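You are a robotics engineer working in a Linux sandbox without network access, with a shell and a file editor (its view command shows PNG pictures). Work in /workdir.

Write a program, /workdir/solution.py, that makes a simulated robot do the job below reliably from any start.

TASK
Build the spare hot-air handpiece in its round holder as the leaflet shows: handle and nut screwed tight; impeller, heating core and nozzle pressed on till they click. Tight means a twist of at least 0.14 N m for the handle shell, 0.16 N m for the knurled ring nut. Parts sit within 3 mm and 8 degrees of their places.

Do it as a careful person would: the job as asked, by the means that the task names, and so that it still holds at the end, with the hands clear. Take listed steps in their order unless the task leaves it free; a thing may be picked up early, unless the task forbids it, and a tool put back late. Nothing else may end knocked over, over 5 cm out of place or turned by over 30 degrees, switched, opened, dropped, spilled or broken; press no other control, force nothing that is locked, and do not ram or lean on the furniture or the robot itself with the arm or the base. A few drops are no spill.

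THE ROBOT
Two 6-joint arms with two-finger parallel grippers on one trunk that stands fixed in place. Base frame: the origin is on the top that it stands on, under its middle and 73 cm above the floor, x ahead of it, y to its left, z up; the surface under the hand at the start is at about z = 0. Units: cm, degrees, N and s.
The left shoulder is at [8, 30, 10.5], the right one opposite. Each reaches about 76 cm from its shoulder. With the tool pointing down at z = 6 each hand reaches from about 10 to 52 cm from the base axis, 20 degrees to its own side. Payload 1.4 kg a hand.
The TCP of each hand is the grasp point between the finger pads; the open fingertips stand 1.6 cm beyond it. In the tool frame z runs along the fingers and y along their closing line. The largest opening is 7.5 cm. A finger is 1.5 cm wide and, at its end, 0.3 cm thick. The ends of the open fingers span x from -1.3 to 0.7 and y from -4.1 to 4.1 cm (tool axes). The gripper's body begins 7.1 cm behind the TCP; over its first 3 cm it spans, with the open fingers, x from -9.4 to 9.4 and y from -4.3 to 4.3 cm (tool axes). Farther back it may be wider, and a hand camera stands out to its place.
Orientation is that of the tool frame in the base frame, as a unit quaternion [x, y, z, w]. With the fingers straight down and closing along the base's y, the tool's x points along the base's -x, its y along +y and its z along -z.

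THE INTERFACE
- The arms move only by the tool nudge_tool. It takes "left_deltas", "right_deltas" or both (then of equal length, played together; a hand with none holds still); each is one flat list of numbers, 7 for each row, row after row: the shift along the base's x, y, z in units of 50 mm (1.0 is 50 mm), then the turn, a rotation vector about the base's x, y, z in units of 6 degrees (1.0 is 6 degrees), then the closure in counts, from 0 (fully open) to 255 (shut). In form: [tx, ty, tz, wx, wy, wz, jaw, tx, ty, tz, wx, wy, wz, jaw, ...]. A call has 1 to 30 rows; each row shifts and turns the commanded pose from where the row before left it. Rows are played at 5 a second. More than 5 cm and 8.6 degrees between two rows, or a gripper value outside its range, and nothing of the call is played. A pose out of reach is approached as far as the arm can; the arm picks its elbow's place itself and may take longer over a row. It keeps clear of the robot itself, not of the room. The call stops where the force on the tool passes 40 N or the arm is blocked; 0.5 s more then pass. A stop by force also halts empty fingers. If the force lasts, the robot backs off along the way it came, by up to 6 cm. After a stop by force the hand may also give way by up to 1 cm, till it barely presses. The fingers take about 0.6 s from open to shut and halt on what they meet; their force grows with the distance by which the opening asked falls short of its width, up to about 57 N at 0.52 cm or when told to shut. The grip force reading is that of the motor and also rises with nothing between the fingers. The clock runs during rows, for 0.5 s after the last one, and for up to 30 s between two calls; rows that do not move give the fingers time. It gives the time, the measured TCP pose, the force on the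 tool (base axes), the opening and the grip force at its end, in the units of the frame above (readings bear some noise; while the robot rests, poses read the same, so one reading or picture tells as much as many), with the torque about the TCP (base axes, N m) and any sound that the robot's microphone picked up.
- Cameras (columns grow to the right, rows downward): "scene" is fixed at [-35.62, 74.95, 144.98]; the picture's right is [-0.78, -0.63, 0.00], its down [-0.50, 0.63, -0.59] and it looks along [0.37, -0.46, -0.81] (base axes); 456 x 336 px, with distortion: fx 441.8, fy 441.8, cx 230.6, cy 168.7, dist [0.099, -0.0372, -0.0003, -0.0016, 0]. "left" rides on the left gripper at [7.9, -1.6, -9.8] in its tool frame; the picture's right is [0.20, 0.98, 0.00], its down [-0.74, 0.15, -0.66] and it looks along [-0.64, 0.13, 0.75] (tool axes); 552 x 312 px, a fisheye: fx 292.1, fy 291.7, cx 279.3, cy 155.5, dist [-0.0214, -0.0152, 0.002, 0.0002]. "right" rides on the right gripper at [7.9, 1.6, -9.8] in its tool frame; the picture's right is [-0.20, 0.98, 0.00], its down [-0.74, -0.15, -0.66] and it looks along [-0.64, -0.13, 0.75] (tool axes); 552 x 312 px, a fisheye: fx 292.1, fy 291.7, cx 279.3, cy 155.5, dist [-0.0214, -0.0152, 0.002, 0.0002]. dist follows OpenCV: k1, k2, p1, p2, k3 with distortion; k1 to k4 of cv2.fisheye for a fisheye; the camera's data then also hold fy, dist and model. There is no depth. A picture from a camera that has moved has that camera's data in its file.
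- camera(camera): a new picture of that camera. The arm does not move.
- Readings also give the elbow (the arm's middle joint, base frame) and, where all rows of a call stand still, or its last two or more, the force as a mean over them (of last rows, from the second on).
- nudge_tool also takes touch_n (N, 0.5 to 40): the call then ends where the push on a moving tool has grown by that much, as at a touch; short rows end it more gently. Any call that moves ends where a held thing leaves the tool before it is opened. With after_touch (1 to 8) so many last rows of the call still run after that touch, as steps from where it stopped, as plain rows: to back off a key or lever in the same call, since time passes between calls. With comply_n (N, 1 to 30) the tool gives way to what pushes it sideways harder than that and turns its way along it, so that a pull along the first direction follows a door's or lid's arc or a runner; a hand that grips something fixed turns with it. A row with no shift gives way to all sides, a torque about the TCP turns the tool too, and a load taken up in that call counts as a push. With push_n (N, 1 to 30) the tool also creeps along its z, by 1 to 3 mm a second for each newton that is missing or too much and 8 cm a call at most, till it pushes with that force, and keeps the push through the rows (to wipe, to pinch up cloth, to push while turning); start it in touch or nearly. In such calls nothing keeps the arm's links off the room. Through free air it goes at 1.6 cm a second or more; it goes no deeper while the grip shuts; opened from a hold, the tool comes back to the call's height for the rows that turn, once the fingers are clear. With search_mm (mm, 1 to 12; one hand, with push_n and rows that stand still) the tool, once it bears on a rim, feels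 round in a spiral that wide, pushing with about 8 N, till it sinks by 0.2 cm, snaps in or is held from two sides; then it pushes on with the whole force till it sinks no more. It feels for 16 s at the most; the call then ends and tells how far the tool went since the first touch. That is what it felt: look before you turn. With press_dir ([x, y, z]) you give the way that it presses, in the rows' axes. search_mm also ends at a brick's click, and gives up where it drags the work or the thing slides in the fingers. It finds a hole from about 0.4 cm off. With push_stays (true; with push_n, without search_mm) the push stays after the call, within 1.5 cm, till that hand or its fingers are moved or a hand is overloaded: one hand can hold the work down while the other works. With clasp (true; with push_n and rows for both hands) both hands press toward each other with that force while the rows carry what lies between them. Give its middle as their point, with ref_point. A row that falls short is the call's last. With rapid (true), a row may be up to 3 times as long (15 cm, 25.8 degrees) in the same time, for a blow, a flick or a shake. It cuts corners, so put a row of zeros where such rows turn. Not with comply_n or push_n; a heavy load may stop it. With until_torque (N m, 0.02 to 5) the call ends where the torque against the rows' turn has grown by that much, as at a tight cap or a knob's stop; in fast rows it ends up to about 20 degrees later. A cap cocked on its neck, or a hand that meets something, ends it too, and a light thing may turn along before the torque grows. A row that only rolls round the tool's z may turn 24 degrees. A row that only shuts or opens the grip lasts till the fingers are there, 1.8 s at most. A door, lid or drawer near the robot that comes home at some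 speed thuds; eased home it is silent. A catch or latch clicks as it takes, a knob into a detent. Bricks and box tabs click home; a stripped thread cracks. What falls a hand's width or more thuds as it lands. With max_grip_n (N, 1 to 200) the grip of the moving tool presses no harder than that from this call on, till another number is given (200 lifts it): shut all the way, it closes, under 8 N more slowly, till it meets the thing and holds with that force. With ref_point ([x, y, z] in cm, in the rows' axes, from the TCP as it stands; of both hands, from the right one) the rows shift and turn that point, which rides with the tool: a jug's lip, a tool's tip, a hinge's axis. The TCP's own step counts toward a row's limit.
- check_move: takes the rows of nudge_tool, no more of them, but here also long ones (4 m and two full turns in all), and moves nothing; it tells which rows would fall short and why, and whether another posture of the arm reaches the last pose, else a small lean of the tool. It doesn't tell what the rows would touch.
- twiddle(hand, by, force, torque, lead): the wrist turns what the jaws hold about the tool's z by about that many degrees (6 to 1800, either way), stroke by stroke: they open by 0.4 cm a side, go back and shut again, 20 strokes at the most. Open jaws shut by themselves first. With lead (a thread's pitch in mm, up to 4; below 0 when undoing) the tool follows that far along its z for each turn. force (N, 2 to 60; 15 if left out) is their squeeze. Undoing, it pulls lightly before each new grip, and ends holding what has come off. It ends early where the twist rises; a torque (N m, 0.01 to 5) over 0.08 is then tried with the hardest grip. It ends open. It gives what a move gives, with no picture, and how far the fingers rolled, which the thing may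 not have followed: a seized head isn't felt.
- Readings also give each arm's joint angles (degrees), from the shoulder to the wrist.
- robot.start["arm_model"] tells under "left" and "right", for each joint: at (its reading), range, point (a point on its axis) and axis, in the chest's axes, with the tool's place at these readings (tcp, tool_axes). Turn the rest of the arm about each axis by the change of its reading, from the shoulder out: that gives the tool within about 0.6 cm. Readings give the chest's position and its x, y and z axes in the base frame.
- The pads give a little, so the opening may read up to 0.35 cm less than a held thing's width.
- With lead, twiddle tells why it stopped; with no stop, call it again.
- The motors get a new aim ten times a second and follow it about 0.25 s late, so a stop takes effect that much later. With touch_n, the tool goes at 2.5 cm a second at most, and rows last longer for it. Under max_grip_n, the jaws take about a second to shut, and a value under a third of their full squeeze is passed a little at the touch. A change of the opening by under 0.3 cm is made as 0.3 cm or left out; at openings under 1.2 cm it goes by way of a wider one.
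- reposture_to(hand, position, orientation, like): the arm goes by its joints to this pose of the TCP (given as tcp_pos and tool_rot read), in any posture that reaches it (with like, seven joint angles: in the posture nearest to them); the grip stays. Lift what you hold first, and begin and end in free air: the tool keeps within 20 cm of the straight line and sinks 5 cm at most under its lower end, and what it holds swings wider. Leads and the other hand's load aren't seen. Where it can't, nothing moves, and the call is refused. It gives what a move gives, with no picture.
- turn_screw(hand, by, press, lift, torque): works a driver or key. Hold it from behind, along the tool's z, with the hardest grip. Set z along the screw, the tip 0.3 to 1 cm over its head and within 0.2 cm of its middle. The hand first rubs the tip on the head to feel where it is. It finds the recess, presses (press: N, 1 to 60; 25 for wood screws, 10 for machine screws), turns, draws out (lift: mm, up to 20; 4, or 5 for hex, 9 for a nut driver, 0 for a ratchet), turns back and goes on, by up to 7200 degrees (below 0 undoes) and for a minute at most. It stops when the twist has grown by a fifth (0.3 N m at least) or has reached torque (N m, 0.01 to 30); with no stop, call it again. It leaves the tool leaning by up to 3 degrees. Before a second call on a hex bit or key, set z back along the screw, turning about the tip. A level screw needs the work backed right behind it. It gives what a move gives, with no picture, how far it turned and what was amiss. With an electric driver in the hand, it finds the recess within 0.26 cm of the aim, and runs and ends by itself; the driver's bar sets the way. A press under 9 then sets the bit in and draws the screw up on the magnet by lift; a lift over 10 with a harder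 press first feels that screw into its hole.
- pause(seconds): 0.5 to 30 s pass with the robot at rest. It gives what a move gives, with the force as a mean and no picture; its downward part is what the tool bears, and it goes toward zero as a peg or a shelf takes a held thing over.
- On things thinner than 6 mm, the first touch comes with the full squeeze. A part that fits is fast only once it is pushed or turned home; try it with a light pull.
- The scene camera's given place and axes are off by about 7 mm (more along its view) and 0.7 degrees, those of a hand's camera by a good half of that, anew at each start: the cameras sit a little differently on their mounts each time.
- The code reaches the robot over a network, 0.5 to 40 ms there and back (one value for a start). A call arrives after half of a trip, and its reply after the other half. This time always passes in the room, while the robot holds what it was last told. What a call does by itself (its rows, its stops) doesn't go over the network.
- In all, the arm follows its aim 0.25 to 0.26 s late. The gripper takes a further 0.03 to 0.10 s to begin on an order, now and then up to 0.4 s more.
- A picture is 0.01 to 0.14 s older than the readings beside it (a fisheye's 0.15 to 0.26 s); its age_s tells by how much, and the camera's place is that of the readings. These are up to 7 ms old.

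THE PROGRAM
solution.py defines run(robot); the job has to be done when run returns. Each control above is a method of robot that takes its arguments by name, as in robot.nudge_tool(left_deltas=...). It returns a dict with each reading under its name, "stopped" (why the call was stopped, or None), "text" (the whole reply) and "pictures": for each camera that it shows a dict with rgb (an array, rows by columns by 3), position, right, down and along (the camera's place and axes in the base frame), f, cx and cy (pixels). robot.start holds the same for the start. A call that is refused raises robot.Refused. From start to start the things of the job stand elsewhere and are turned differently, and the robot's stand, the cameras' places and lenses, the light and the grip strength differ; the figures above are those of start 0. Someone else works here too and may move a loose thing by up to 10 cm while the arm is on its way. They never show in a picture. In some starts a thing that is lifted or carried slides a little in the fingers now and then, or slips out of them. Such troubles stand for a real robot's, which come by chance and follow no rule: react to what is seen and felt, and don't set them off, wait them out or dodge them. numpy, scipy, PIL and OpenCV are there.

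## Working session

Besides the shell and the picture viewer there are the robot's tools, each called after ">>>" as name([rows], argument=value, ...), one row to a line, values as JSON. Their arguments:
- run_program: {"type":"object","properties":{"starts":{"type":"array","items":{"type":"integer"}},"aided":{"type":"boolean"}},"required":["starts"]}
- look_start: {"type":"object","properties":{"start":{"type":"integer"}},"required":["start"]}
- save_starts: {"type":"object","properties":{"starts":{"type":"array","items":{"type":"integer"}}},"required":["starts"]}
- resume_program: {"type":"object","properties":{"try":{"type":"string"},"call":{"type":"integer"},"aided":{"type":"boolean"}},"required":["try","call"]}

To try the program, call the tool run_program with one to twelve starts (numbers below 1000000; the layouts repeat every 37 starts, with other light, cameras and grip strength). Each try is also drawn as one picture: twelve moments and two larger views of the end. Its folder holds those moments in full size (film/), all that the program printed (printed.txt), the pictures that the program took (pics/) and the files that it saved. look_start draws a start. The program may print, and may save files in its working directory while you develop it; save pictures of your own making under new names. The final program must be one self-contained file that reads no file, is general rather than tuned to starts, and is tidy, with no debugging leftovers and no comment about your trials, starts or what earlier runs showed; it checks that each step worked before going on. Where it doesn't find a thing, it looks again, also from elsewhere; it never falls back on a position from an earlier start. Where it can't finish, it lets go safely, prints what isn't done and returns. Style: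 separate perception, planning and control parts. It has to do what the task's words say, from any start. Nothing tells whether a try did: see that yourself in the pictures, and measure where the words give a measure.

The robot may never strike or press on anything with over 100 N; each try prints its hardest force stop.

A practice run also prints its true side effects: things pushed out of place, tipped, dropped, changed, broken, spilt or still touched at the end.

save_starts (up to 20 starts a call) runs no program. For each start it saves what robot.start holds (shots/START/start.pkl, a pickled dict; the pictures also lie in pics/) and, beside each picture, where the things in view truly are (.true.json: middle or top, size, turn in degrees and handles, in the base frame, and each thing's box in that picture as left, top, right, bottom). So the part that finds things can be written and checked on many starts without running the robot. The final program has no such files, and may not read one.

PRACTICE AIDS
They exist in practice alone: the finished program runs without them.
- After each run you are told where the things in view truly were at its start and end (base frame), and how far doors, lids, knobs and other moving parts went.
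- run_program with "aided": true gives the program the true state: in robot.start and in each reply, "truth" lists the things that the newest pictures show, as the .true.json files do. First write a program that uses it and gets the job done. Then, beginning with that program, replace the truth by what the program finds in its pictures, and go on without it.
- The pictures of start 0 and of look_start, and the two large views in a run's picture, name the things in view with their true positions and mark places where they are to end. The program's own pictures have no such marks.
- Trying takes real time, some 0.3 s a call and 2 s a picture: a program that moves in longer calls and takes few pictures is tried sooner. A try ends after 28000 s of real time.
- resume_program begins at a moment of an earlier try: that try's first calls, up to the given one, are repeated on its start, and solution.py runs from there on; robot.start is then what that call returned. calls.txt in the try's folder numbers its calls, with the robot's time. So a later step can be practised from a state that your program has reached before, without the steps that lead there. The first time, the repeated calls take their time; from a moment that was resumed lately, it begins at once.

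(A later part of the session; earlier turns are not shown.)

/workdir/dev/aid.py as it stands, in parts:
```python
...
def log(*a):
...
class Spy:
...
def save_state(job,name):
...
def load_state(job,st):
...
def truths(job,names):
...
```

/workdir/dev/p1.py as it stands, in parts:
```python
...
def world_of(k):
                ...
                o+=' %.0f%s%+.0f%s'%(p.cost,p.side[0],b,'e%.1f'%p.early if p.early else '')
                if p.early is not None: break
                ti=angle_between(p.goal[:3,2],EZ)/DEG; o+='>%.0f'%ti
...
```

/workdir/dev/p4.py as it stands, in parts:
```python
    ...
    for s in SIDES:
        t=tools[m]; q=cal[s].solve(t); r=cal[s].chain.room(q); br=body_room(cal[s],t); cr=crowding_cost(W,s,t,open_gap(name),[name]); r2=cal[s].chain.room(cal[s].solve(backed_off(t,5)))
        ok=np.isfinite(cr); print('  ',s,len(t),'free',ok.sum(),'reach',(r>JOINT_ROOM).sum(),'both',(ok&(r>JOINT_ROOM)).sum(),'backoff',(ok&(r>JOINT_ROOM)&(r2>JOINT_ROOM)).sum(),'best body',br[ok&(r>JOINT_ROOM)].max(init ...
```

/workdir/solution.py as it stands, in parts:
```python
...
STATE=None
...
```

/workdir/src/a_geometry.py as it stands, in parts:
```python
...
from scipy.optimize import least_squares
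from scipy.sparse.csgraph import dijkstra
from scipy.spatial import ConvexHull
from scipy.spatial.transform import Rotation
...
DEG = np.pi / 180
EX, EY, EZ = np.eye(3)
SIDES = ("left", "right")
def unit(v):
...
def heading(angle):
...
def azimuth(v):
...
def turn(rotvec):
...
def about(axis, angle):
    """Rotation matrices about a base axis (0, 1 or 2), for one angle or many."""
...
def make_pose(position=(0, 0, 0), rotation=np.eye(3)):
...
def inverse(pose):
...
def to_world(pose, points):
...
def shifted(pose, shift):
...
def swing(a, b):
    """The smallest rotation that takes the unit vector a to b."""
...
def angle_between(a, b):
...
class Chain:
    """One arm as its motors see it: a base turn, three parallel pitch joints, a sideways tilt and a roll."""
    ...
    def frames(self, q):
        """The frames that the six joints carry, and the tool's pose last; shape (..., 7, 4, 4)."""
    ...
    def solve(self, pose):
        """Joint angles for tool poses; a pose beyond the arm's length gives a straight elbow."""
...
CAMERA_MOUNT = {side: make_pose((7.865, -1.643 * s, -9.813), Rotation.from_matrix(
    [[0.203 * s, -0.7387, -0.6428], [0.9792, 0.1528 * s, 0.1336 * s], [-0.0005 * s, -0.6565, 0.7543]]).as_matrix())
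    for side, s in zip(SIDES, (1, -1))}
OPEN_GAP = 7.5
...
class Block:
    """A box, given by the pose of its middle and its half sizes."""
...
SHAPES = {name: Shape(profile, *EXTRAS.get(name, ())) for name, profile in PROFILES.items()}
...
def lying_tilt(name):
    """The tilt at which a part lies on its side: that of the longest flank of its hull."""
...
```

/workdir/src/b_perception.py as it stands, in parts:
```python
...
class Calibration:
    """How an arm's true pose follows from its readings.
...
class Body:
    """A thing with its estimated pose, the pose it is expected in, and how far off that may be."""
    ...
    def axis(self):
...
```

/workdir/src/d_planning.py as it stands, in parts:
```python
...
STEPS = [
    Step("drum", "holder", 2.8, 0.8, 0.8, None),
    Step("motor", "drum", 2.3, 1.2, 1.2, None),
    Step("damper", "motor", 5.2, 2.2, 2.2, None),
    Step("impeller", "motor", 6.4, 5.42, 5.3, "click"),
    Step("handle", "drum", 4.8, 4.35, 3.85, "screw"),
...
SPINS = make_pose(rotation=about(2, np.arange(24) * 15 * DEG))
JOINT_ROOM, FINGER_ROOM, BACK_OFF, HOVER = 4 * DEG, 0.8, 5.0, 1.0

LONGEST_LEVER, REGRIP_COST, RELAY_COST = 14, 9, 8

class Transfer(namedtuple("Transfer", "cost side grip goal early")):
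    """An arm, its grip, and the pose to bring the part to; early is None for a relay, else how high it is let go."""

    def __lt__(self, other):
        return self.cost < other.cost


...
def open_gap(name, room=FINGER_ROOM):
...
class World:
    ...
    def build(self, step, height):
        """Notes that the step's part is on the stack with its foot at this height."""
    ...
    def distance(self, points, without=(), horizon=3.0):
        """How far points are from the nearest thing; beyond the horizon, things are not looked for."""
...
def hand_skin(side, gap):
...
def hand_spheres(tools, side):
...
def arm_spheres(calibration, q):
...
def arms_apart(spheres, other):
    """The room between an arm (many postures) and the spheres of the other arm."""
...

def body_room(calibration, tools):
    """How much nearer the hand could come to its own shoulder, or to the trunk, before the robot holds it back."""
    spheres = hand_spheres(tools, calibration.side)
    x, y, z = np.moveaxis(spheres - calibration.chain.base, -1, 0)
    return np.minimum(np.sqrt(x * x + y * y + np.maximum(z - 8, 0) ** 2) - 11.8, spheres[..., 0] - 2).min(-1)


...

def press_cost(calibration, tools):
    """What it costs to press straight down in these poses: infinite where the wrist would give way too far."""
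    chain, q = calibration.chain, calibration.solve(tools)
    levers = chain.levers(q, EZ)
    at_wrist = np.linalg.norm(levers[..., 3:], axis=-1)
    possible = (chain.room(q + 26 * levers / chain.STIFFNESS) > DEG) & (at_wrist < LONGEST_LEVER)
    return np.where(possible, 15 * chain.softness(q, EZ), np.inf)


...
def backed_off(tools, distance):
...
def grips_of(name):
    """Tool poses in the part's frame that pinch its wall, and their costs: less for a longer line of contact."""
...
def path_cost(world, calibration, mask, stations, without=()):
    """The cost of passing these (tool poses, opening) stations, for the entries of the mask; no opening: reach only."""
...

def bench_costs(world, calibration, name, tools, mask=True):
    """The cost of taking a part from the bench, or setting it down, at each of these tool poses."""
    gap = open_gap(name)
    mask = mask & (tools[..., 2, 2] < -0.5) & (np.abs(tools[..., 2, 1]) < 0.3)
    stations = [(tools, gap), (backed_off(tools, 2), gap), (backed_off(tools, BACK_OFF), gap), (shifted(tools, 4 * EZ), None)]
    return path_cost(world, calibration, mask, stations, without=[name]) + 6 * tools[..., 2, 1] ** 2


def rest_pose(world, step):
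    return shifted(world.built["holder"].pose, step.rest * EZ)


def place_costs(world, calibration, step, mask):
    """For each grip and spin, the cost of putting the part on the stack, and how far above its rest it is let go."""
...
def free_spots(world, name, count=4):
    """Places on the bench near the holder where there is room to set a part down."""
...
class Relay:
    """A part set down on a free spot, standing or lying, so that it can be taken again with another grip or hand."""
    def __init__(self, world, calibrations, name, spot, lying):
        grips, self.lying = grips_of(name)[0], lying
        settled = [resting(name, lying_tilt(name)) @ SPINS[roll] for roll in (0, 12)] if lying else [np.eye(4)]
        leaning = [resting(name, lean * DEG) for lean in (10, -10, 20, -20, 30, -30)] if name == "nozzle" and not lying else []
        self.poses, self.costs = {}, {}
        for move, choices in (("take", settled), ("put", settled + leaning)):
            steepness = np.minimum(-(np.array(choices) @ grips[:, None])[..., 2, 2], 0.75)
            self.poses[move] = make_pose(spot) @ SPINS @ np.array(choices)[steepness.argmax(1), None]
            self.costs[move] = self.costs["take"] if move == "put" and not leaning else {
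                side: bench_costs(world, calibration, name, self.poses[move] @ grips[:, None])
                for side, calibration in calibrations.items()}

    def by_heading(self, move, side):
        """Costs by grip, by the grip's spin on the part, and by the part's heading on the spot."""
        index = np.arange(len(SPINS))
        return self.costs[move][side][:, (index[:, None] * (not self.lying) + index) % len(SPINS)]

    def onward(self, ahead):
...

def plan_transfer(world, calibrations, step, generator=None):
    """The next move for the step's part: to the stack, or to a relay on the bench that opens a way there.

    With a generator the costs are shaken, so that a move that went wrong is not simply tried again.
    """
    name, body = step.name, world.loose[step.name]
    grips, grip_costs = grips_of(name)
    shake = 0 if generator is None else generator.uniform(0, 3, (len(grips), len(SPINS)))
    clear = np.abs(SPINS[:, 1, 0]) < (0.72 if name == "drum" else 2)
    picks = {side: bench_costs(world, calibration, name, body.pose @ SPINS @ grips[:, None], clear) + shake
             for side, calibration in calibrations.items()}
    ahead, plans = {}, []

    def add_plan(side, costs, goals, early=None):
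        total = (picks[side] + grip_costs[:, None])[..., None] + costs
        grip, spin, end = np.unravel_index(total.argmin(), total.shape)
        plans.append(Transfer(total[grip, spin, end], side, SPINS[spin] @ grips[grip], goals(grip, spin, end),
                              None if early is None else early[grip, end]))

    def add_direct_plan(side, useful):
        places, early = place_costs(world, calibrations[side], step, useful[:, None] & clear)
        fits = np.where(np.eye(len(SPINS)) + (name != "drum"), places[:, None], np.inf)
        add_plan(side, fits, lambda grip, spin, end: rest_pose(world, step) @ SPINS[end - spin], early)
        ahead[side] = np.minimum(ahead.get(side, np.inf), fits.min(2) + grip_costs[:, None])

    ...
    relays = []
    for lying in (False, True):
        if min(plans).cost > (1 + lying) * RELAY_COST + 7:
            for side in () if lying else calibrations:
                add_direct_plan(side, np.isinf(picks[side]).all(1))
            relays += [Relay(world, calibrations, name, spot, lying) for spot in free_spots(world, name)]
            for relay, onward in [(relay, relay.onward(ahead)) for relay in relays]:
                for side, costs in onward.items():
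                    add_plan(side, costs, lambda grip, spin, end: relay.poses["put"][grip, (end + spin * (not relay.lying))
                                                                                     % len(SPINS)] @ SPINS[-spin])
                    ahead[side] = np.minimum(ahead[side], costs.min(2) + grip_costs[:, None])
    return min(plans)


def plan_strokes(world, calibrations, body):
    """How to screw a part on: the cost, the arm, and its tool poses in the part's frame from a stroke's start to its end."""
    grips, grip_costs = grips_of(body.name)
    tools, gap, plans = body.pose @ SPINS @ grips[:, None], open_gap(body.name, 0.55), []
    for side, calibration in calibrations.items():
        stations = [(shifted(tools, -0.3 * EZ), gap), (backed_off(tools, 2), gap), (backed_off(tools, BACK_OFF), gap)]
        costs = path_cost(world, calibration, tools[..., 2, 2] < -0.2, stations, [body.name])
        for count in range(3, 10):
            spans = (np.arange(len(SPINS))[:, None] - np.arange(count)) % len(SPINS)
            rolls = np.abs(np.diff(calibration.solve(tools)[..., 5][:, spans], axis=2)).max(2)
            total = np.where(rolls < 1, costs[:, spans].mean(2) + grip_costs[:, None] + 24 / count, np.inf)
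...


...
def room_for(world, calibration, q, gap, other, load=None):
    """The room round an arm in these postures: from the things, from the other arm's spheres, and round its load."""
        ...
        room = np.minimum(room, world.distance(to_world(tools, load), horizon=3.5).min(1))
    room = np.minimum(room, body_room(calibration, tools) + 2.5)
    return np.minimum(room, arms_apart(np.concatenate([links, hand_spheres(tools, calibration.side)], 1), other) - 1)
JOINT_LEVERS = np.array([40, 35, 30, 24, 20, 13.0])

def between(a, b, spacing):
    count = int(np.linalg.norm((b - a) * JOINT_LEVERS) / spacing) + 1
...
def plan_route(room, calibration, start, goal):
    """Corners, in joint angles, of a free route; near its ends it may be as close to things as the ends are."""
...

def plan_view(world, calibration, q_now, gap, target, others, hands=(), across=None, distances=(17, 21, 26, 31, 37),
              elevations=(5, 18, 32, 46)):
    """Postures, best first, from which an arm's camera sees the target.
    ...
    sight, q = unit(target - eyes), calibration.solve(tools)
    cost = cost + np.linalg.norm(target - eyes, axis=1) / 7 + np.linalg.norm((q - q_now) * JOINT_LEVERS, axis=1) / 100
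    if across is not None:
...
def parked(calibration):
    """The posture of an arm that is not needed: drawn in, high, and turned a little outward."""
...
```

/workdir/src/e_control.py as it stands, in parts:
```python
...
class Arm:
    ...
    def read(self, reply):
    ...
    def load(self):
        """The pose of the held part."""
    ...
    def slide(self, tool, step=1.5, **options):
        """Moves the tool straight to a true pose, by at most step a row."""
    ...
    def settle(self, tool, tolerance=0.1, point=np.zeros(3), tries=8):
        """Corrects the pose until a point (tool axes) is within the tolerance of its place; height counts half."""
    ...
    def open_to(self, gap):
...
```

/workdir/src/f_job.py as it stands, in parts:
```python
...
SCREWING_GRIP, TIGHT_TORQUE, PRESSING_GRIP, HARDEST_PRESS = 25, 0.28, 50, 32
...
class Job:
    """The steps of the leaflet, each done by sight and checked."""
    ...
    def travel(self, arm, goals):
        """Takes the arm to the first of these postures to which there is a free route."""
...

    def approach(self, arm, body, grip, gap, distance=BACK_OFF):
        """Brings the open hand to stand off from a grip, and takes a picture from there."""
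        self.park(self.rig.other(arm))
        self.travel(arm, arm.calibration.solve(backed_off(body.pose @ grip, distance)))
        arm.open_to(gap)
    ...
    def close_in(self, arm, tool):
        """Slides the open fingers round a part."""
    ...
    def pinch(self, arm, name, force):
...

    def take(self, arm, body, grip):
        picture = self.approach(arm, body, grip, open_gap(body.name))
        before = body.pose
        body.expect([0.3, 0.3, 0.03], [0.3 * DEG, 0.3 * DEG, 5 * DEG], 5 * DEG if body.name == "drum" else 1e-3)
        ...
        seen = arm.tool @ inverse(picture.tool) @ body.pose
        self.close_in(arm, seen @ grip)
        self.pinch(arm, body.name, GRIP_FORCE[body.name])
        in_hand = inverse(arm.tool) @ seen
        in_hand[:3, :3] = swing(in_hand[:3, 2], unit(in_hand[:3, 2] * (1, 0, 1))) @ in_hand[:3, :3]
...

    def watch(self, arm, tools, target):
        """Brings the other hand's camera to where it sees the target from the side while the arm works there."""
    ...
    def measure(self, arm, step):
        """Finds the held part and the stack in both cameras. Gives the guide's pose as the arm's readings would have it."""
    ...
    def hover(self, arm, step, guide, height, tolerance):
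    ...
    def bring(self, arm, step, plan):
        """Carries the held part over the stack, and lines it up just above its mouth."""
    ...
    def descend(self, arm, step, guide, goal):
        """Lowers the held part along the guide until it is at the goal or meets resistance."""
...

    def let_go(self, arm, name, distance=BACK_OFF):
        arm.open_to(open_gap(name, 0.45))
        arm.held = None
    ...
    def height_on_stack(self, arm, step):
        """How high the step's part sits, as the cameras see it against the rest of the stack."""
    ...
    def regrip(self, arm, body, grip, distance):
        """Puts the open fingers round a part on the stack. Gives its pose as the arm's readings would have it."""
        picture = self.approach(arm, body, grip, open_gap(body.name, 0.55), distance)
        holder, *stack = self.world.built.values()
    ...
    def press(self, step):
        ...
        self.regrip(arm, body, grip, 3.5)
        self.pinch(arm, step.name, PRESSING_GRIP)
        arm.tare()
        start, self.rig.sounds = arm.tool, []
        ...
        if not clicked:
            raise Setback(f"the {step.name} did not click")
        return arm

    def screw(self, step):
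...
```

```bash
cd /workdir; export OMP_NUM_THREADS=1 OPENBLAS_NUM_THREADS=1; python3 - <<'EOF'
s=open('src/d_planning.py').read()
a=s.index('def body_room('); b=s.index('def press_cost(')
s=s[:a]+'''def body_room(calibration, q, tools):
    """How much nearer the hand could come to its own base, upper arm or trunk before the robot holds it back."""
    base, spheres = calibration.chain.base, hand_spheres(tools, calibration.side)
    room = np.minimum(spheres[..., 0].min(1) - 2, 3.0)
    near = np.linalg.norm(spheres - base - 10 * EZ, axis=2).min(1) < 19
    points = to_world(tools[near], hand_skin(calibration.side, OPEN_GAP).points[:, ::3].reshape(-1, 3))
    shoulder, elbow = np.moveaxis(calibration.chain.frames(q[near])[:, 1:3, None, :3, 3], 1, 0)
    along = np.clip(((points - shoulder) * unit(elbow - shoulder)).sum(2, keepdims=True), 0, None)
    from_arm = np.linalg.norm(points - shoulder - along * unit(elbow - shoulder), axis=2) - 4.4
    from_base = Block(make_pose(base), (0, 6, 3)).distance(points) - 5.2
    room[near] = np.minimum(room[near], np.minimum(from_arm, from_base).min(1))
    return room


def posture_cost(calibration, tools):
    """What it costs to hold these tool poses: infinite out of reach, little with all joints far from their ends."""
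    q = calibration.solve(tools)
    room = np.minimum(calibration.chain.room(q), 78 * DEG - np.abs(q[:, 4]))
    near = np.full(len(q), -1.0)
    near[room > JOINT_ROOM] = body_room(calibration, q[room > JOINT_ROOM], tools[room > JOINT_ROOM])
    cost = (np.maximum(16 * DEG - room, 0) / (8 * DEG)) ** 2 + (q[:, 4] / (50 * DEG)) ** 2 + (q[:, 5] / (140 * DEG)) ** 2
    return np.where(near > 0, cost + 2 * np.maximum(1.8 - near, 0) ** 2, np.inf)


'''+s[b:]
s=s.replace("body_room(calibration, tools) + 2.5","body_room(calibration, q, tools) + 2.0")
open('src/d_planning.py','w').write(s)
EOF
sed -i 's/br=body_room(cal\[s\],t)/br=body_room(cal[s],q,t)/' dev/p4.py; python3 dev/p4.py; python3 dev/p1.py 3 12 18 1
```

```text
3 handle [17.8 38.9  2.3] [-0.87 -0.46 -0.14] hy 14.0 [('trim', array([16., 28.]))]
   left 726 free 141 reach 307 both 48 backoff 48 best body -1.4 best room 32.0 [ 52. -20.  52. -34. -17. -25.]
   right 726 free 143 reach 3 both 0 backoff 0 best body -99.0 best room -14.0 [ 85.  77. -76.   8. -15. -59.]
10 core [40.2 -2.8  0.9] [-0.47 -0.88 -0.07] hy -6.0 []
   left 492 free 1 reach 167 both 1 backoff 0 best body 3.0 best room 15.0 [-40.  48. -30. -17.   4. 102.]
   right 492 free 0 reach 194 both 0 backoff 0 best body -99.0 best room -516.0 
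12 core [ 16.5 -31.9   0.9] [-1.   -0.03 -0.07] hy 4.0 []
   left 492 free 16 reach 0 both 0 backoff 0 best body -99.0 best room -14.0 [-73.  79. -76.   4. -25.  73.]
   right 492 free 16 reach 223 both 10 backoff 10 best body -2.0 best room 28.0 [ -5. -12.  53. -30.  -1.   7.]
15 core [41.8 12.2  0.9] [-0.69  0.72 -0.07] hy 14.0 []
   left 492 free 0 reach 201 both 0 backoff 0 best body -99.0 best room -516.0 
   right 492 free 9 reach 82 both 0 backoff 0 best body -99.0 best room -14.0 [ 51.  73. -76.   5. -14. -97.]
18 nozzle [ 15.1 -32.9   1.1] [ 0.03  0.91 -0.42] hy -6.0 []
   left 243 free 45 reach 31 both 1 backoff 1 best body 3.0 best room 6.0 [-75.  66. -56. -53. -26.  -8.]
   right 243 free 43 reach 184 both 38 backoff 33 best body -0.3 best room 26.0 [-68.  -6.  54. -28.  19. -11.]
3 hy 14 t10 dru 2l-0e0.3|mot 3l+10e0.6|dam 5l+10e1.5|imp 4l+10|[3]|han NONE[18. 39.]|[3 n9]|sle 1l+40|tri 4r+40|cor 11l+90|[4]|mic 1l+40|bar 0l+60|ins 6l+30|nut 2l+40|[4 n9]|gua 2l+30|noz 21l-70>30 9l+40|[6]
12 hy 4 t10 dru 2l-0e0.3|mot 3l+10e0.6|dam 5l+10e1.5|imp 5l+10|[4]|han 1r+90|[3 n9]|sle 1r+40|tri 3l+30|cor NONE[ 16. -32.]|[5]|mic 1l+50|bar 0l+60|ins 6l+30|nut 1r+40|[4 n8]|gua 1r+40|noz 29l+140>116 21r-70>30 10l+40|[7]
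18 hy -6 t7 dru 4l-10e0.6|mot 3r+10e0.6|dam 5r+10e1.5|imp 5r+10|[4]|han 1l+90|[3 n9]|sle 1r+40|tri 3l+30|cor 11l+105|[5]|mic 0l+50|bar 0l+60|ins 7r+30|nut 0r+40|[4 n8]|gua 1r+30|noz NONE[ 15. -33.]|[7]
1 hy 4 t8 dru 2l+10e0.3|mot 3l+10e0.6|dam 5l+10e1.5|imp 6l+20|[4]|han 1r+90|[3 n9]|sle 1l+40|tri 3l+30|cor 10l+80|[5]|mic 0l+50|bar 0l+60|ins 7l+30|nut 0l+40|[4 n8]|gua 1l+40|noz 30r+120>116 21l-70>30 10l+40|[7]
```

```bash
cd /workdir; export OMP_NUM_THREADS=1 OPENBLAS_NUM_THREADS=1; python3 - <<'EOF'
s=open('src/d_planning.py').read()
a=s.index('def bench_costs('); b=s.index('def rest_pose(')
s=s[:a]+'''def bench_costs(world, calibration, name, tools, gap, mask=True):
    """The cost of taking a part from the bench, or setting it down, at each of these tool poses."""
    mask = mask & (tools[..., 2, 2] < -0.5) & (np.abs(tools[..., 2, 1]) < 0.3)
    stations = [(tools, gap), (backed_off(tools, 2), gap), (backed_off(tools, BACK_OFF), gap), (shifted(tools, 4 * EZ), None)]
    return path_cost(world, calibration, mask, stations, [name]) + 6 * tools[..., 2, 1] ** 2


def skewed(tools, skew):
    """Tool poses turned about the upright through their fingertips. Closing there turns a lying part into the grip."""
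    tips = to_world(tools, 0.8 * EZ)[..., 0, :]
    return make_pose(tips, about(2, skew)) @ make_pose(-tips) @ tools


def pick_gap(name, skew):
    return np.minimum(open_gap(name) / np.cos(skew) + 2.5 * np.abs(np.tan(skew)), OPEN_GAP)


def pick_costs(world, calibration, body, mask):
    """For each grip and spin, the cost of taking a part from the bench, and the skew to come at it with."""
    tools, name = body.pose @ SPINS @ grips_of(body.name)[0][:, None], body.name
    skews = np.array([0, 16, -16, 32, -32] if abs(body.axis[2]) < 0.6 else [0]) * DEG
    costs = [bench_costs(world, calibration, name, skewed(tools, skew), pick_gap(name, skew), mask) + 12 * (skew != 0)
             + 20 * abs(skew) for skew in skews]
    return np.min(costs, 0), skews[np.argmin(costs, 0)]


'''+s[b:]
s=s.replace("self.poses[move] @ grips[:, None])","self.poses[move] @ grips[:, None], open_gap(name))")
s=s.replace('''    picks = {side: bench_costs(world, calibration, name, body.pose @ SPINS @ grips[:, None], clear) + shake
             for side, calibration in calibrations.items()}
    ahead, plans = {}, []
''','''    picks, skews, ahead, plans = {}, {}, {}, []
    for side, calibration in calibrations.items():
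        picks[side], skews[side] = pick_costs(world, calibration, body, clear)
''')
s=s.replace("total = (picks[side] + grip_costs[:, None])","total = (picks[side] + shake + grip_costs[:, None])")
s=s.replace('''SPINS[spin] @ grips[grip], goals(grip, spin, end),
                              None if''','''SPINS[spin] @ grips[grip], skews[side][grip, spin],
                              goals(grip, spin, end), None if''')
s=s.replace('"cost side grip goal early"','"cost side grip skew goal early"')
open('src/d_planning.py','w').write(s)
EOF
sed -i "s/if p.early is not None: break/o+=' SKEW%.0f'%(p.skew\/DEG) if p.skew else ''\n                if p.early is not None: break/" dev/p1.py;  python3 dev/p1.py 3 12 18 10 15
```

```text
Traceback (most recent call last):
  File "/workdir/dev/p1.py", line 30, in <module>
    p=plan_transfer(W,cal,step)
  File "/workdir/src/d_planning.py", line 334, in plan_transfer
    picks[side], skews[side] = pick_costs(world, calibration, body, clear)
                               ~~~~~~~~~~^^^^^^^^^^^^^^^^^^^^^^^^^^^^^^^^^
  File "/workdir/src/d_planning.py", line 252, in pick_costs
    costs = [bench_costs(world, calibration, name, skewed(tools, skew), pick_gap(name, skew), mask) + 12 * (skew != 0)
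                                                   ~~~~~~^^^^^^^^^^^^^
  File "/workdir/src/d_planning.py", line 240, in skewed
    tips = to_world(tools, 0.8 * EZ)[..., 0, :]
           ~~~~~~~~^^^^^^^^^^^^^^^^^
  File "/workdir/src/a_geometry.py", line 74, in to_world
    return points @ np.swapaxes(pose[..., :3, :3], -1, -2) + pose[..., None, :3, 3]
           ~~~~~~~~~~~~~~~~~~~~~~~~~~~~~~~~~~~~~~~~~~~~~~~~^~~~~~~~~~~~~~~~~~~~~~~~
ValueError: operands could not be broadcast together with shapes (340,24,3) (340,24,1,3) 
```

```bash
cd /workdir; export OMP_NUM_THREADS=1 OPENBLAS_NUM_THREADS=1; sed -i 's/    tips = to_world(tools, 0.8 \* EZ)\[..., 0, :\]/    tips = backed_off(tools, -0.8)[..., :3, 3]/' src/d_planning.py;  python3 dev/p1.py 3 12 18 10 15
```

```text
3 hy 14 t11 dru 2l-0e0.3|mot 3l+10e0.6|dam 5l+10e1.5|imp 4l+10|[3]|han 29l-70 SKEW32|[3 n9]|sle 1l+40|tri 4r+40|cor 11l+90|[4]|mic 1l+40|bar 0l+60|ins 6l+30|nut 2l+40|[4 n9]|gua 2l+30|noz 21l-70>30 9l+40|[6]
12 hy 4 t10 dru 2l-0e0.3|mot 3l+10e0.6|dam 5l+10e1.5|imp 5l+10|[4]|han 1r+90|[3 n9]|sle 1r+40|tri 3l+30|cor NONE[ 16. -32.]|[5]|mic 1l+50|bar 0l+60|ins 6l+30|nut 1r+40|[4 n8]|gua 1r+40|noz 29l+140>116 21r-70>30 10l+40|[7]
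18 hy -6 t8 dru 4l-10e0.6|mot 3r+10e0.6|dam 5r+10e1.5|imp 5r+10|[4]|han 1l+90|[3 n9]|sle 1r+40|tri 3l+30|cor 11l+105|[5]|mic 0l+50|bar 0l+60|ins 7r+30|nut 0r+40|[4 n8]|gua 1r+30|noz 58r+90 SKEW-32>116 20l-70>30 9r+40|[7]
10 hy -6 t10 dru 2l+10e0.3|mot 3r+10e0.6|dam 5r+20e1.5|imp 7l+20|[4]|han 2l+70|[3 n9]|sle 1r+40|tri 3l+30|cor NONE[40. -3.]|[5]|mic 0r+50|bar 0r+60|ins 6r+30|nut 1r+40|[4 n8]|gua 1l+40|noz 29r+105>116 20l-70>30 9r+40|[7]
15 hy 14 t11 dru 2l-0e0.3|mot 3l+10e0.6|dam 5l-10e1.5|imp 4l+10|[3]|han 5l+80|[3 n9]|sle 1l+30|tri 3l+30|cor 35l-90 SKEW-16>93 9l+60|[4]|mic 0r+50|bar 0l+60|ins 6l+30|nut 1l+40|[4 n9]|gua 2l+30|noz 29l-105>116 20l-70>30 9l+40|[6]
```

```bash
cd /workdir; export OMP_NUM_THREADS=1 OPENBLAS_NUM_THREADS=1; python3 - <<'EOF'
s=open('src/d_planning.py').read()
a=s.index('def pick_gap('); b=s.index('def rest_pose(')
s=s[:a]+'''def pick_costs(world, calibration, body, mask):
    """For each grip and spin, the cost of taking a part from the bench, and the (skew, roll, opening) to come at it with."""
    name, lying = body.name, abs(body.axis[2]) < 0.6
    ways, costs = [], []
    for skew, roll, room in itertools.product(SKEWS if lying else [0], ROLLS if lying else [0], (FINGER_ROOM, 0.5)):
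        gap = min(open_gap(name, room) / np.cos(skew) + 2.5 * abs(np.tan(skew)), OPEN_GAP)
        extra = 12 * (skew != 0) + 20 * abs(skew) + 3 * (roll != 0) + 12 * (FINGER_ROOM - room)
        tools = skewed(body.pose @ make_pose(rotation=about(2, roll)) @ SPINS @ grips_of(name)[0][:, None], skew)
        costs.append(extra + bench_costs(world, calibration, name, tools, gap, mask & (np.min(costs or [np.inf], 0) > extra + 2)))
        ways.append((skew, roll, gap))
    return np.min(costs, 0), np.array(ways)[np.argmin(costs, 0)]


'''+s[b:]
a=s.index('    def add_plan('); b=s.index('    def add_direct_plan(')
s=s[:a]+'''    def add_plan(side, costs, goals, early=None):
        total = (picks[side] + shake + grip_costs[:, None])[..., None] + costs
        grip, spin, end = np.unravel_index(total.argmin(), total.shape)
        skew, roll, gap = ways[side][grip, spin]
        spun = make_pose(rotation=about(2, roll)) @ SPINS[spin]
        plans.append(Transfer(total[grip, spin, end], side, spun @ grips[grip], skew, gap,
                              goals(grip, spin, end) @ inverse(spun), None if early is None else early[grip, end]))

'''+s[b:]
s=s.replace("rest_pose(world, step) @ SPINS[end - spin], early)","rest_pose(world, step) @ SPINS[end], early)")
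s=s.replace('''lambda grip, spin, end: relay.poses["put"][grip, (end + spin * (not relay.lying))
                                                                                     % len(SPINS)] @ SPINS[-spin])''','''relay.pose)''')
s=s.replace('''    def by_heading(self, move, side):
        """Costs by grip, by the grip's spin on the part, and by the part's heading on the spot."""
        index = np.arange(len(SPINS))
        return self.costs[move][side][:, (index[:, None] * (not self.lying) + index) % len(SPINS)]
''','''    def pose(self, grip, spin, end):
        return self.poses["put"][grip, self.columns[spin, end]]

    def by_heading(self, move, side):
        """Costs by grip, by the grip's spin on the part, and by the part's heading on the spot."""
        return self.costs[move][side][:, self.columns]
''')
s=s.replace('''        grips, self.lying = grips_of(name)[0], lying
''','''        grips, index = grips_of(name)[0], np.arange(len(SPINS))
        self.columns = (index[:, None] * (not lying) + index) % len(SPINS)
''')
s=s.replace("picks, skews, ahead","picks, ways, ahead").replace("picks[side], skews[side] =","picks[side], ways[side] =")
s=s.replace('"cost side grip skew goal early"','"cost side grip skew gap goal early"')
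s=s.replace("JOINT_ROOM, FINGER_ROOM,","SKEWS, ROLLS = np.array([0, 16, -16, 32, -32, 46, -46]) * DEG, np.array([0, 7.5]) * DEG\nJOINT_ROOM, FINGER_ROOM,")
open('src/d_planning.py','w').write(s)
EOF
sed -i "s/if p.skew else ''/if p.skew else ' g%.1f'%p.gap if p.gap<open_gap(step.name)-.1 else ''/" dev/p1.py;  python3 dev/p1.py 3 12 18 10 15
```

```text
3 hy 14 t13 dru 2l-0e0.3|mot 3l+10e0.6|dam 5l+10e1.5|imp 4l+10|[3]|han 29l-70 SKEW32|[3 n9]|sle 1l+40|tri 4r+40|cor 11l+90|[4]|mic 1l+40|bar 0l+60|ins 6l+30|nut 2l+40|[4 n9]|gua 2l+30|noz 21l-70>30 9l+40|[6]
12 hy 4 t13 dru 2l-0e0.3|mot 3l+10e0.6|dam 5l+10e1.5|imp 5l+10|[4]|han 1r+90|[3 n9]|sle 1r+40|tri 3l+30|cor 49r-90 SKEW32>93 10l+90|[5]|mic 1l+50|bar 0l+60|ins 6l+30|nut 1r+40|[4 n8]|gua 1r+40|noz 29l+140>116 21r-70>30 10l+40|[7]
18 hy -6 t10 dru 4l-10e0.6|mot 3r+10e0.6|dam 5r+10e1.5|imp 5r+10|[4]|han 1l+90|[3 n9]|sle 1r+40|tri 3l+30|cor 11l+105|[5]|mic 0l+50|bar 0l+60|ins 7r+30|nut 0r+40|[4 n8]|gua 1r+30|noz 28l-70>30 9r+40|[7]
10 hy -6 t11 dru 2l+10e0.3|mot 3r+10e0.6|dam 5r+20e1.5|imp 7l+20|[4]|han 2l+70|[3 n9]|sle 1r+40|tri 3l+30|cor NONE[40. -3.]|[5]|mic 0r+50|bar 0r+60|ins 6r+30|nut 1r+40|[4 n8]|gua 1l+40|noz 28r+80>30 9r+40|[7]
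15 hy 14 t15 dru 2l-0e0.3|mot 3l+10e0.6|dam 5l-10e1.5|imp 4l+10|[3]|han 5l+80|[3 n9]|sle 1l+30|tri 3l+30|cor 22l-90>93 10l+80|[4]|mic 0r+50|bar 0l+60|ins 6l+30|nut 1l+40|[4 n9]|gua 2l+30|noz 29l-105>116 20l-70>30 9l+40|[6]
```

```bash
cd /workdir; export OMP_NUM_THREADS=1 OPENBLAS_NUM_THREADS=1; python3 - <<'EOF'
s=open('src/d_planning.py').read()
a=s.index('def plan_transfer('); b=s.index('def plan_strokes(')
s=s[:a]+'''class Transfers:
    """The search for a loose part's next move. With a generator the costs are shaken, to avoid a move that went wrong."""

    def __init__(self, world, calibrations, name, generator=None):
        self.world, self.calibrations, self.name = world, calibrations, name
        self.grips, self.grip_costs = grips_of(name)
        self.clear = np.abs(SPINS[:, 1, 0]) < (0.72 if name == "drum" else 2)
        self.shake = 0 if generator is None else generator.uniform(0, 4, (len(self.grips), len(SPINS)))
        self.picks = {side: pick_costs(world, calibration, world.loose[name], self.clear)
                      for side, calibration in calibrations.items()}
        self.ahead = dict.fromkeys(calibrations, np.inf)
        self.best = Transfer(np.inf, *[None] * 6)

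    def consider(self, side, costs, goal, early=None):
        """Takes in the costs, by grip, spin and heading, of what may follow a pick; goal gives the part's pose for them."""
        picks, ways = self.picks[side]
        self.ahead[side] = np.minimum(self.ahead[side], costs.min(2) + self.grip_costs[:, None])
        total = (picks + self.shake + self.grip_costs[:, None])[..., None] + costs
        grip, spin, end = np.unravel_index(total.argmin(), total.shape)
        if total[grip, spin, end] < self.best.cost:
            skew, roll, gap = ways[grip, spin]
            spun = make_pose(rotation=about(2, roll)) @ SPINS[spin]
            self.best = Transfer(total[grip, spin, end], side, spun @ self.grips[grip], skew, gap,
                                 goal(grip, spin, end) @ inverse(spun), None if early is None else early[grip, end])

    def consider_stack(self, step, within_reach):
        """Considers the grips that can, or those that cannot, be had on the part as it lies."""
        for side, calibration in self.calibrations.items():
            grips = np.isfinite(self.picks[side][0]).any(1) == within_reach
            places, early = place_costs(self.world, calibration, step, grips[:, None] & self.clear)
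            self.consider(side, np.where(np.eye(len(SPINS)) + (self.name != "drum"), places[:, None], np.inf),
                          lambda grip, spin, end: rest_pose(self.world, step) @ SPINS[end], early)

    def consider_relays(self, relays):
        for relay, onward in [(relay, relay.onward(self.ahead)) for relay in relays]:
            for side, costs in onward.items():
                self.consider(side, costs, relay.pose)

    def relays(self, lying):
        return [Relay(self.world, self.calibrations, self.name, spot, lying) for spot in free_spots(self.world, self.name)]

    def to_stack(self, step):
        """The move to the stack, or to the first of up to two relays that open a way there."""
        self.consider_stack(step, True)
        if self.best.cost > RELAY_COST + 7:
            self.consider_stack(step, False)
            relays = self.relays(False)
            self.consider_relays(relays)
            if self.best.cost > 2 * RELAY_COST + 7:
                self.consider_relays(relays + self.relays(True) if False else self.relays(True))
        return self.best

    def aside(self):
        """The move to any free spot."""
        self.ahead = dict.fromkeys(self.ahead, np.zeros((len(self.grips), len(SPINS))))
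        self.consider_relays(self.relays(abs(self.world.loose[self.name].axis[2]) < 0.6))
        return self.best


'''+s[b:]
s=s.replace("self.consider_relays(relays + self.relays(True) if False else self.relays(True))","self.consider_relays(relays + self.relays(True))")
s=s.replace('''class Transfer(namedtuple("Transfer", "cost side grip skew gap goal early")):
    """An arm, its grip, and the pose to bring the part to; early is None for a relay, else how high it is let go."""

    def __lt__(self, other):
        return self.cost < other.cost
''','''# An arm, its grip, how it comes at the part, and where it brings it. early is None for a relay on the bench,
# else how far above its rest on the stack the part is let go.
Transfer = namedtuple("Transfer", "cost side grip skew gap goal early")
''')
open('src/d_planning.py','w').write(s)
s=open('src/a_geometry.py').read()
s+='''

def lowest_point(name, pose):
    profile, downhill = SHAPES[name].profile, unit(-pose[2, :3] * (1, 1, 0))
    points = to_world(pose, profile[:, :1] * downhill + profile[:, 1:] * EZ)
    return points[points[:, 2].argmin()]


def settled(name, pose):
    """The pose that a part tips into when it is let go just above the bench."""
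    tilt = angle_between(pose[:3, 2], EZ)
    tilt = 0 if tilt < 45 * DEG else np.pi if tilt > 150 * DEG else lying_tilt(name)
    pivot, axis = lowest_point(name, pose), np.sin(tilt) * heading(azimuth(pose[:3, 2])) + np.cos(tilt) * EZ
    pose = make_pose(pivot, swing(pose[:3, 2], axis)) @ make_pose(-pivot) @ pose
    return shifted(pose, -lowest_point(name, pose)[2] * EZ)
'''
open('src/a_geometry.py','w').write(s)
s=open('src/f_job.py').read()
s=s.replace('''    def take(self, arm, body, grip):
        picture = self.approach(arm, body, grip, open_gap(body.name))
''','''    def take(self, arm, body, plan):
        grip = plan.grip
        picture = self.approach(arm, skewed(body.pose @ grip, plan.skew), plan.gap)
''').replace("        self.close_in(arm, seen @ grip)\n        self.pinch(arm, body.name, GRIP","        self.close_in(arm, skewed(seen @ grip, plan.skew))\n        self.pinch(arm, body.name, GRIP")
s=s.replace("in_hand = inverse(arm.tool) @ seen","in_hand = inverse(skewed(arm.tool, -plan.skew)) @ seen")
s=s.replace("def approach(self, arm, body, grip, gap,","def approach(self, arm, tool, gap,").replace("backed_off(body.pose @ grip, distance)","backed_off(tool, distance)")
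s=s.replace("self.approach(arm, body, grip, open_gap(body.name, 0.55), distance)","self.approach(arm, body.pose @ grip, open_gap(body.name, 0.55), distance)")
s=s.replace('''    def watch(self''','''    def set_down(self, arm, plan):
        """Sets the held part down on the bench."""
        part, tool = arm.held, plan.goal @ plan.grip
        self.travel(arm, arm.calibration.solve(shifted(tool, 3.5 * EZ)))
        tool = shifted(tool, (0.1 - lowest_point(part.name, tool @ inverse(arm.grip))[2]) * EZ)
        arm.slide(shifted(tool, 0.6 * EZ), 0.8, touch_n=10)
        arm.settle(tool, 0.1)
        part.pose = settled(part.name, arm.load)
        self.world.loose[part.name] = part
        self.let_go(arm, part.name, room=FINGER_ROOM)

    def watch(self''')
s=s.replace('''    def let_go(self, arm, name, distance=BACK_OFF):
        arm.open_to(open_gap(name, 0.45))''','''    def let_go(self, arm, name, distance=BACK_OFF, room=0.45):
        arm.open_to(open_gap(name, room))''')
s=s.replace('''        self.pinch(arm, step.name, PRESSING_GRIP)
''','''        self.push_home(arm, step)
        return arm

    def push_home(self, arm, step):
        self.pinch(arm, step.name, PRESSING_GRIP)
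''').replace('''did not click")
        return arm
''','''did not click")
''')
open('src/f_job.py','w').write(s)
EOF
sed -i 's/p=plan_transfer(W,cal,step)/p=Transfers(W,cal,step.name).to_stack(step)/' dev/p1.py; python3 dev/p1.py 1 12
cat > dev/m2.py <<'EOF'
def run(robot):
    job=Job(Spy(robot)); load_state(job,STATE)
    step=STEPS[13]
    for _ in range(4):
        plan=Transfers(job.world,job.rig.calibrations,step.name).to_stack(step); arm=job.arms[plan.side]
        log('PLAN',plan.cost,plan.side,plan.early,plan.grip[:3,2],plan.goal[:3,3],plan.goal[:3,2])
        job.take(arm,job.world.loose[step.name],plan)
        if plan.early is not None: break
        job.set_down(arm,plan); job.rig.picture(arm); log(truths(job,['nozzle']),job.world.loose['nozzle'].middle)
    job.bring(arm,step,plan); save_state(job,'nozzle_over')
    other=job.rig.other(arm); ims=[]
    guide=job.measure(arm,step); job.hover(arm,step,guide,step.mouth+0.25,0.04)
    job.descend(arm,step,guide,step.rest-0.3)
    job.rig.picture(other); log(truths(job,['nozzle','barrel'])); save_state(job,'nozzle_rest')
    try: job.push_home(arm,step)
    except Setback as e: log(e)
    job.world.build(step,step.seat); job.height_on_stack(arm,step); log(truths(job,['nozzle','barrel']))
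EOF
python3 dev/mk.py dev/m2.py runs/020_start1/state_guard.pkl
```

```text
1 hy 4 t11 dru 2l+10e0.3|mot 3l+10e0.6|dam 5l+10e1.5|imp 6l+20|[4]|han 1r+90|[3 n9]|sle 1l+40|tri 3l+30|cor 10l+80|[5]|mic 0l+50|bar 0l+60|ins 7l+30|nut 0l+40|[4 n8]|gua 1l+40|noz 26l-70>30 10l+40|[7]
12 hy 4 t14 dru 2l-0e0.3|mot 3l+10e0.6|dam 5l+10e1.5|imp 5l+10|[4]|han 1r+90|[3 n9]|sle 1r+40|tri 3l+30|cor 49r-90 SKEW32>93 10l+90|[5]|mic 1l+50|bar 0l+60|ins 6l+30|nut 1r+40|[4 n8]|gua 1r+40|noz 29l+140>116 21r-70>30 10l+40|[7]
```

>>> resume_program(try="020_start1", call=1059, aided=true)

```text
start 1: the program crashed; ended at 1322 s after 1 calls; force stops 0; side effects: none; picture: runs/025_start1/film.png
truly, at the start (base frame, cm): blower drum middle [22.8, -4.5, 2.0], turned -167.0 degrees; blower motor middle [20.3, 18.9, 2.6], turned 133.0 degrees; yellow damper ring middle [35.9, 35.8, 1.4], turned -161.0 degrees; blue grip sleeve middle [39.1, 26.5, 2.5], turned 19.0 degrees; red trim ring middle [46.1, 10.6, 0.6], turned -169.0 degrees; mica sleeve middle [28.7, 11.5, 2.5], turned 84.0 degrees; steel barrel middle [34.4, -15.0, 3.7], turned -25.0 degrees; orange insulating ring middle [34.9, -7.2, 0.4], turned -152.0 degrees; perforated heat guard middle [12.8, -12.2, 1.6], turned 102.0 degrees; white impeller middle [40.9, -7.0, 0.7], turned -80.0 degrees; handle shell middle [20.6, 8.2, 2.3], turned -29.0 degrees; ceramic heating core middle [40.9, 13.0, 0.9], turned 89.0 degrees; knurled ring nut middle [42.1, -16.1, 1.4], turned 54.0 degrees; brass nozzle middle [20.9, -18.0, 1.1], turned 23.0 degrees; scrap tray middle [26.5, -36.5, 0.9], turned -90.0 degrees; leaflet middle [49.4, -47.0, 13.3], turned -90.0 degrees
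truly, at the end (base frame, cm): blower drum middle [32.0, 4.0, 2.8], turned -92.0 degrees; blue grip sleeve middle [33.0, 4.0, 10.9], turned -16.0 degrees; red trim ring middle [33.0, 3.9, 14.0], turned 178.0 degrees; steel barrel middle [33.0, 3.9, 19.7], turned -27.0 degrees; perforated heat guard middle [33.0, 3.9, 19.3], turned 134.0 degrees; handle shell middle [33.0, 3.9, 10.4], turned 45.0 degrees; knurled ring nut middle [33.0, 3.9, 16.3], turned 57.0 degrees; brass nozzle middle [20.9, -18.0, 1.1], turned 23.0 degrees; scrap tray middle [26.5, -36.5, 0.9], turned -90.0 degrees; new blue charging board middle [23.0, -47.5, 1.8], turned -90.0 degrees; white rest block middle [23.0, -47.5, 0.7], turned -90.0 degrees; orange back cover middle [19.5, -57.5, 3.4], turned -90.0 degrees; leaflet middle [49.4, -47.0, 13.3], turned -90.0 degrees; leaflet middle [61.1, 2.4, 13.3], turned -87.0 degrees
Traceback (most recent call last):
  File "solution.py", line 1875, in run
    job.take(arm,job.world.loose[step.name],plan)
    ~~~~~~~~^^^^^^^^^^^^^^^^^^^^^^^^^^^^^^^^^^^^^
  File "solution.py", line 1575, in take
    picture = self.approach(arm, skewed(body.pose @ grip, plan.skew), plan.gap)
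  File "solution.py", line 1556, in approach
    self.travel(arm, arm.calibration.solve(backed_off(tool, distance)))
    ~~~~~~~~~~~^^^^^^^^^^^^^^^^^^^^^^^^^^^^^^^^^^^^^^^^^^^^^^^^^^^^^^^^
  File "solution.py", line 1546, in travel
    raise Setback(f"there is no free way for the {arm.side} arm")
<run_path>.Setback: there is no free way for the left arm
```

```bash
cd /workdir; cut -c1-230 runs/025_start1/log.txt | head -50
```

```text
PLAN 24.276328414525345 left None [ 0.91 -0.24 -0.34] [ 27.08 -12.01   0.77] [ 0.5  -0.    0.87]
```

```bash
cd /workdir; export OMP_NUM_THREADS=1 OPENBLAS_NUM_THREADS=1; cat > dev/p5.py <<'EOF'
exec(open('/workdir/dev/p1.py').read().split('if __name__')[0])
S=pickle.load(open('runs/020_start1/state_guard.pkl','rb')); st,W,T,hy=world_of(1)
W.loose={n:Body(n,np.array(p)) for n,p in S['loose'].items()}; W.built={n:Body(n,np.array(p)) for n,p in S['built'].items()}; W.fixtures=[Block(np.array(p),h) for p,h in S['fix']]
cal={s:Calibration(Chain(st['arm_model'][s],np.array([0,0,10.5])),s) for s in SIDES}
for s in SIDES: cal[s].values=np.array(S['arms'][s][0])
p=Transfers(W,cal,'nozzle').to_stack(STEPS[13]); print(p.cost,p.side)
c=cal[p.side]; o=cal['right']; tool=backed_off(W.loose['nozzle'].pose@p.grip,5); q=c.solve(tool); print(q/DEG,parked(o)/DEG,o.frames(parked(o))[:,:3,3])
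print(room_for(W,c,q[None],4.7,arm_spheres(o,parked(o))),arms_apart(arm_spheres(c,q),arm_spheres(o,parked(o))))
EOF
python3 dev/p5.py
```

```text
24.279148534266625 left
[-59.85  35.33 -12.42 -39.48 -46.18 -87.82] [-20.2  -19.76  13.38 -14.6    1.87  -0.19] [[  5.93 -29.87  -0.22]
 [  7.62 -30.55  10.32]
 [ -1.18 -27.71  35.05]
 [ 21.08 -35.59  43.93]
 [ 23.71 -36.45  37.07]
 [ 23.71 -36.45  37.07]
 [ 25.73 -37.18  20.  ]]
[3.31] 13.33472575213828
```

```bash
cd /workdir; export OMP_NUM_THREADS=1 OPENBLAS_NUM_THREADS=1; grep -n "^1059\|^1058\|^1057\|^1056" runs/020_start1/calls.txt | cut -c1-200; cat >> dev/p5.py <<'EOF'
import json,glob
f=sorted(glob.glob('runs/020_start1/pics/*left.json'),key=lambda f:int(f.split('/')[-1].split('_')[0])); f=[x for x in f if int(x.split('/')[-1].split('_')[0])<=1059]; print(f[-3:], sorted(glob.glob('runs/025_start1/pics/*')))
d=json.load(open(sorted(glob.glob('runs/025_start1/pics/*left.json'))[0])) if glob.glob('runs/025_start1/pics/*left.json') else json.load(open(f[-1]))
ax=Rotation.from_matrix(np.array([d['right'],d['down'],d['along']]).T).as_matrix(); q0=c.chain.solve(make_pose(d['position'],ax)@inverse(CAMERA_MOUNT['left'])); print(q0/DEG,c.tool(q0))
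room=lambda q:room_for(W,c,q,4.3,arm_spheres(o,parked(o)))
print(room(between(q0,q,1.5)).round(1)); t=time.time(); print(plan_route(room,c,q0,q),time.time()-t)
EOF
python3 dev/p5.py | tail -14
```

```text
1056:1056 1319.0 s nudge_tool
1057:1057 1320.8 s nudge_tool
1058:1058 1320.8 s camera
1059:1059 1320.8 s camera
 [  7.62 -30.55  10.32]
 [ -1.18 -27.71  35.05]
 [ 21.08 -35.59  43.93]
 [ 23.71 -36.45  37.07]
 [ 23.71 -36.45  37.07]
 [ 25.73 -37.18  20.  ]]
[3.31] 13.33472575213828
['runs/020_start1/pics/954_left.json', 'runs/020_start1/pics/977_left.json', 'runs/020_start1/pics/981_left.json'] ['runs/025_start1/pics/1131_left.json', 'runs/025_start1/pics/1131_left.png']
[-44.22 -11.89   5.45 -38.72  -1.08   2.22] [[-0.52  0.71  0.47 30.43]
 [ 0.53  0.7  -0.48  6.66]
 [-0.67 -0.   -0.74 23.95]
 [ 0.    0.    0.    1.  ]]
[1.4 0.6 0.  0.  0.  0.  0.  0.  0.  0.  0.  0.4 0.5 0.9 0.5 0.  0.  0.  0.  0.  0.  0.  0.  0.1 1.2 2.1 3.1 3.5 3.2]
None 4.919243812561035
```

```bash
cd /workdir; export OMP_NUM_THREADS=1 OPENBLAS_NUM_THREADS=1; python3 - <<'EOF'
s=open('src/d_planning.py').read()
a=s.index('def between('); b=s.index('def plan_view(')
s=s[:a]+'''def way(a, b):
    return np.linalg.norm((b - a) * JOINT_LEVERS, axis=-1)


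def between(a, b, spacing):
    return a + (b - a) * np.linspace(0, 1, int(way(a, b) / spacing) + 2)[:, None]


def via_postures(calibration, start, goal, count, generator):
    """Postures that a route may pass: its ends and blends of them, raised, drawn in or backed off."""
    share = generator.choice([0.0, 1.0, 0.25, 0.5, 0.75], (count, 1), p=[0.29, 0.29, 0.14, 0.14, 0.14])
    tools = calibration.tool(start + share * (goal - start))
    outward = unit((tools[:, :3, 3] - calibration.chain.base) * (1, 1, 0))
    size, up, out, back, lean = generator.uniform((0.1, -3, -20, 0, -0.4), (1, 22, 6, 10, 0.8), (count, 5)).T[..., None]
    shift = up * EZ + out * outward - back * tools[:, :3, 2] + generator.normal(0, 5, (count, 1)) * np.cross(EZ, outward)
    q = calibration.solve(make_pose(tools[:, :3, 3] + size * shift, turn(size * lean * np.cross(outward, EZ)) @ tools[:, :3, :3]))
    return q[(calibration.chain.room(q) > JOINT_ROOM) & (np.abs(q[:, 4]) < 75 * DEG)]


def plan_route(room, calibration, start, goal):
    """Corners, in joint angles, of a free route; near its ends it may be as close to things as the ends are."""
    ends, generator = np.array([start, goal]), np.random.default_rng(0)
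    end_room = np.minimum(room(ends) - 0.25, 2.0)

    def free(q):
        return room(q) > np.minimum((end_room + 0.12 * way(q[:, None], ends)).min(1), margin)

    def open_way(a, b):
        return free(between(a, b, 1.5)).all()

    trees = [[[start]], [[goal]]]
    for count, margin in ((150, 2.5), (300, 2.0), (600, 1.3)):
        if open_way(start, goal):
            return ends
        vias = via_postures(calibration, start, goal, count, generator)
        for via in sorted(vias[free(vias)], key=lambda q: way(start, q) + way(q, goal)):
            reached = []
            for tree in trees:
                branches = tree[:1] + sorted(tree[1:], key=lambda branch: way(branch[-1], via))[:2]
                reached += next(([branch + [via]] for branch in branches if open_way(branch[-1], via)), [])
                tree += reached[-1:] if reached and reached[-1][0] is tree[0][0] else []
            if len(reached) == 2:
                rest, corners = reached[0][1:] + reached[1][-2::-1], [start]
                while rest:
                    last = next(i for i in reversed(range(len(rest))) if i == 0 or open_way(corners[-1], rest[i]))
                    corners, rest = corners + [rest[last]], rest[last + 1:]
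                return np.array(corners)
    return None


'''+s[b:]
s=s.replace("np.linalg.norm((q - q_now) * JOINT_LEVERS, axis=1)","way(q_now, q)")
open('src/d_planning.py','w').write(s)
s=open('src/a_geometry.py').read().replace("from scipy.sparse.csgraph import dijkstra\n","");open('src/a_geometry.py','w').write(s)
EOF
python3 dev/p5.py | tail -5;  python3 dev/mk.py dev/m2.py runs/020_start1/state_guard.pkl
```

```text
[[-0.77 -0.21  0.1  -0.68 -0.02  0.04]
 [-0.7  -0.19 -0.08 -0.59 -0.07 -0.01]
 [-0.83 -0.06 -0.29 -0.19 -0.45 -0.82]
 [-1.22  0.27 -0.28 -0.27 -0.75 -1.3 ]
 [-1.04  0.62 -0.22 -0.69 -0.81 -1.53]] 0.6406955718994141
```

>>> resume_program(try="020_start1", call=1059, aided=true)

```text
start 1: the program ran to its end; ended at 1404 s after 75 calls; force stops 0; side effects: none; picture: runs/026_start1/film.png
truly, at the start (base frame, cm): blower drum middle [22.8, -4.5, 2.0], turned -167.0 degrees; blower motor middle [20.3, 18.9, 2.6], turned 133.0 degrees; yellow damper ring middle [35.9, 35.8, 1.4], turned -161.0 degrees; blue grip sleeve middle [39.1, 26.5, 2.5], turned 19.0 degrees; red trim ring middle [46.1, 10.6, 0.6], turned -169.0 degrees; mica sleeve middle [28.7, 11.5, 2.5], turned 84.0 degrees; steel barrel middle [34.4, -15.0, 3.7], turned -25.0 degrees; orange insulating ring middle [34.9, -7.2, 0.4], turned -152.0 degrees; perforated heat guard middle [12.8, -12.2, 1.6], turned 102.0 degrees; white impeller middle [40.9, -7.0, 0.7], turned -80.0 degrees; handle shell middle [20.6, 8.2, 2.3], turned -29.0 degrees; ceramic heating core middle [40.9, 13.0, 0.9], turned 89.0 degrees; knurled ring nut middle [42.1, -16.1, 1.4], turned 54.0 degrees; brass nozzle middle [20.9, -18.0, 1.1], turned 23.0 degrees; scrap tray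 middle [26.5, -36.5, 0.9], turned -90.0 degrees; leaflet middle [49.4, -47.0, 13.3], turned -90.0 degrees
truly, at the end (base frame, cm): blower drum middle [32.0, 4.0, 2.8], turned -92.0 degrees; blue grip sleeve middle [33.0, 4.0, 10.9], turned -16.0 degrees; red trim ring middle [33.0, 3.9, 14.0], turned 178.0 degrees; steel barrel middle [33.0, 3.9, 19.7], turned -28.0 degrees; perforated heat guard middle [33.0, 3.9, 19.3], turned 134.0 degrees; handle shell middle [33.0, 3.9, 10.4], turned 45.0 degrees; knurled ring nut middle [33.0, 3.9, 16.3], turned 57.0 degrees; brass nozzle middle [33.0, 3.9, 24.1], turned 174.0 degrees; leaflet middle [61.1, 2.4, 13.3], turned -87.0 degrees; scrap tray middle [26.5, -36.5, 0.9], turned -90.0 degrees
```

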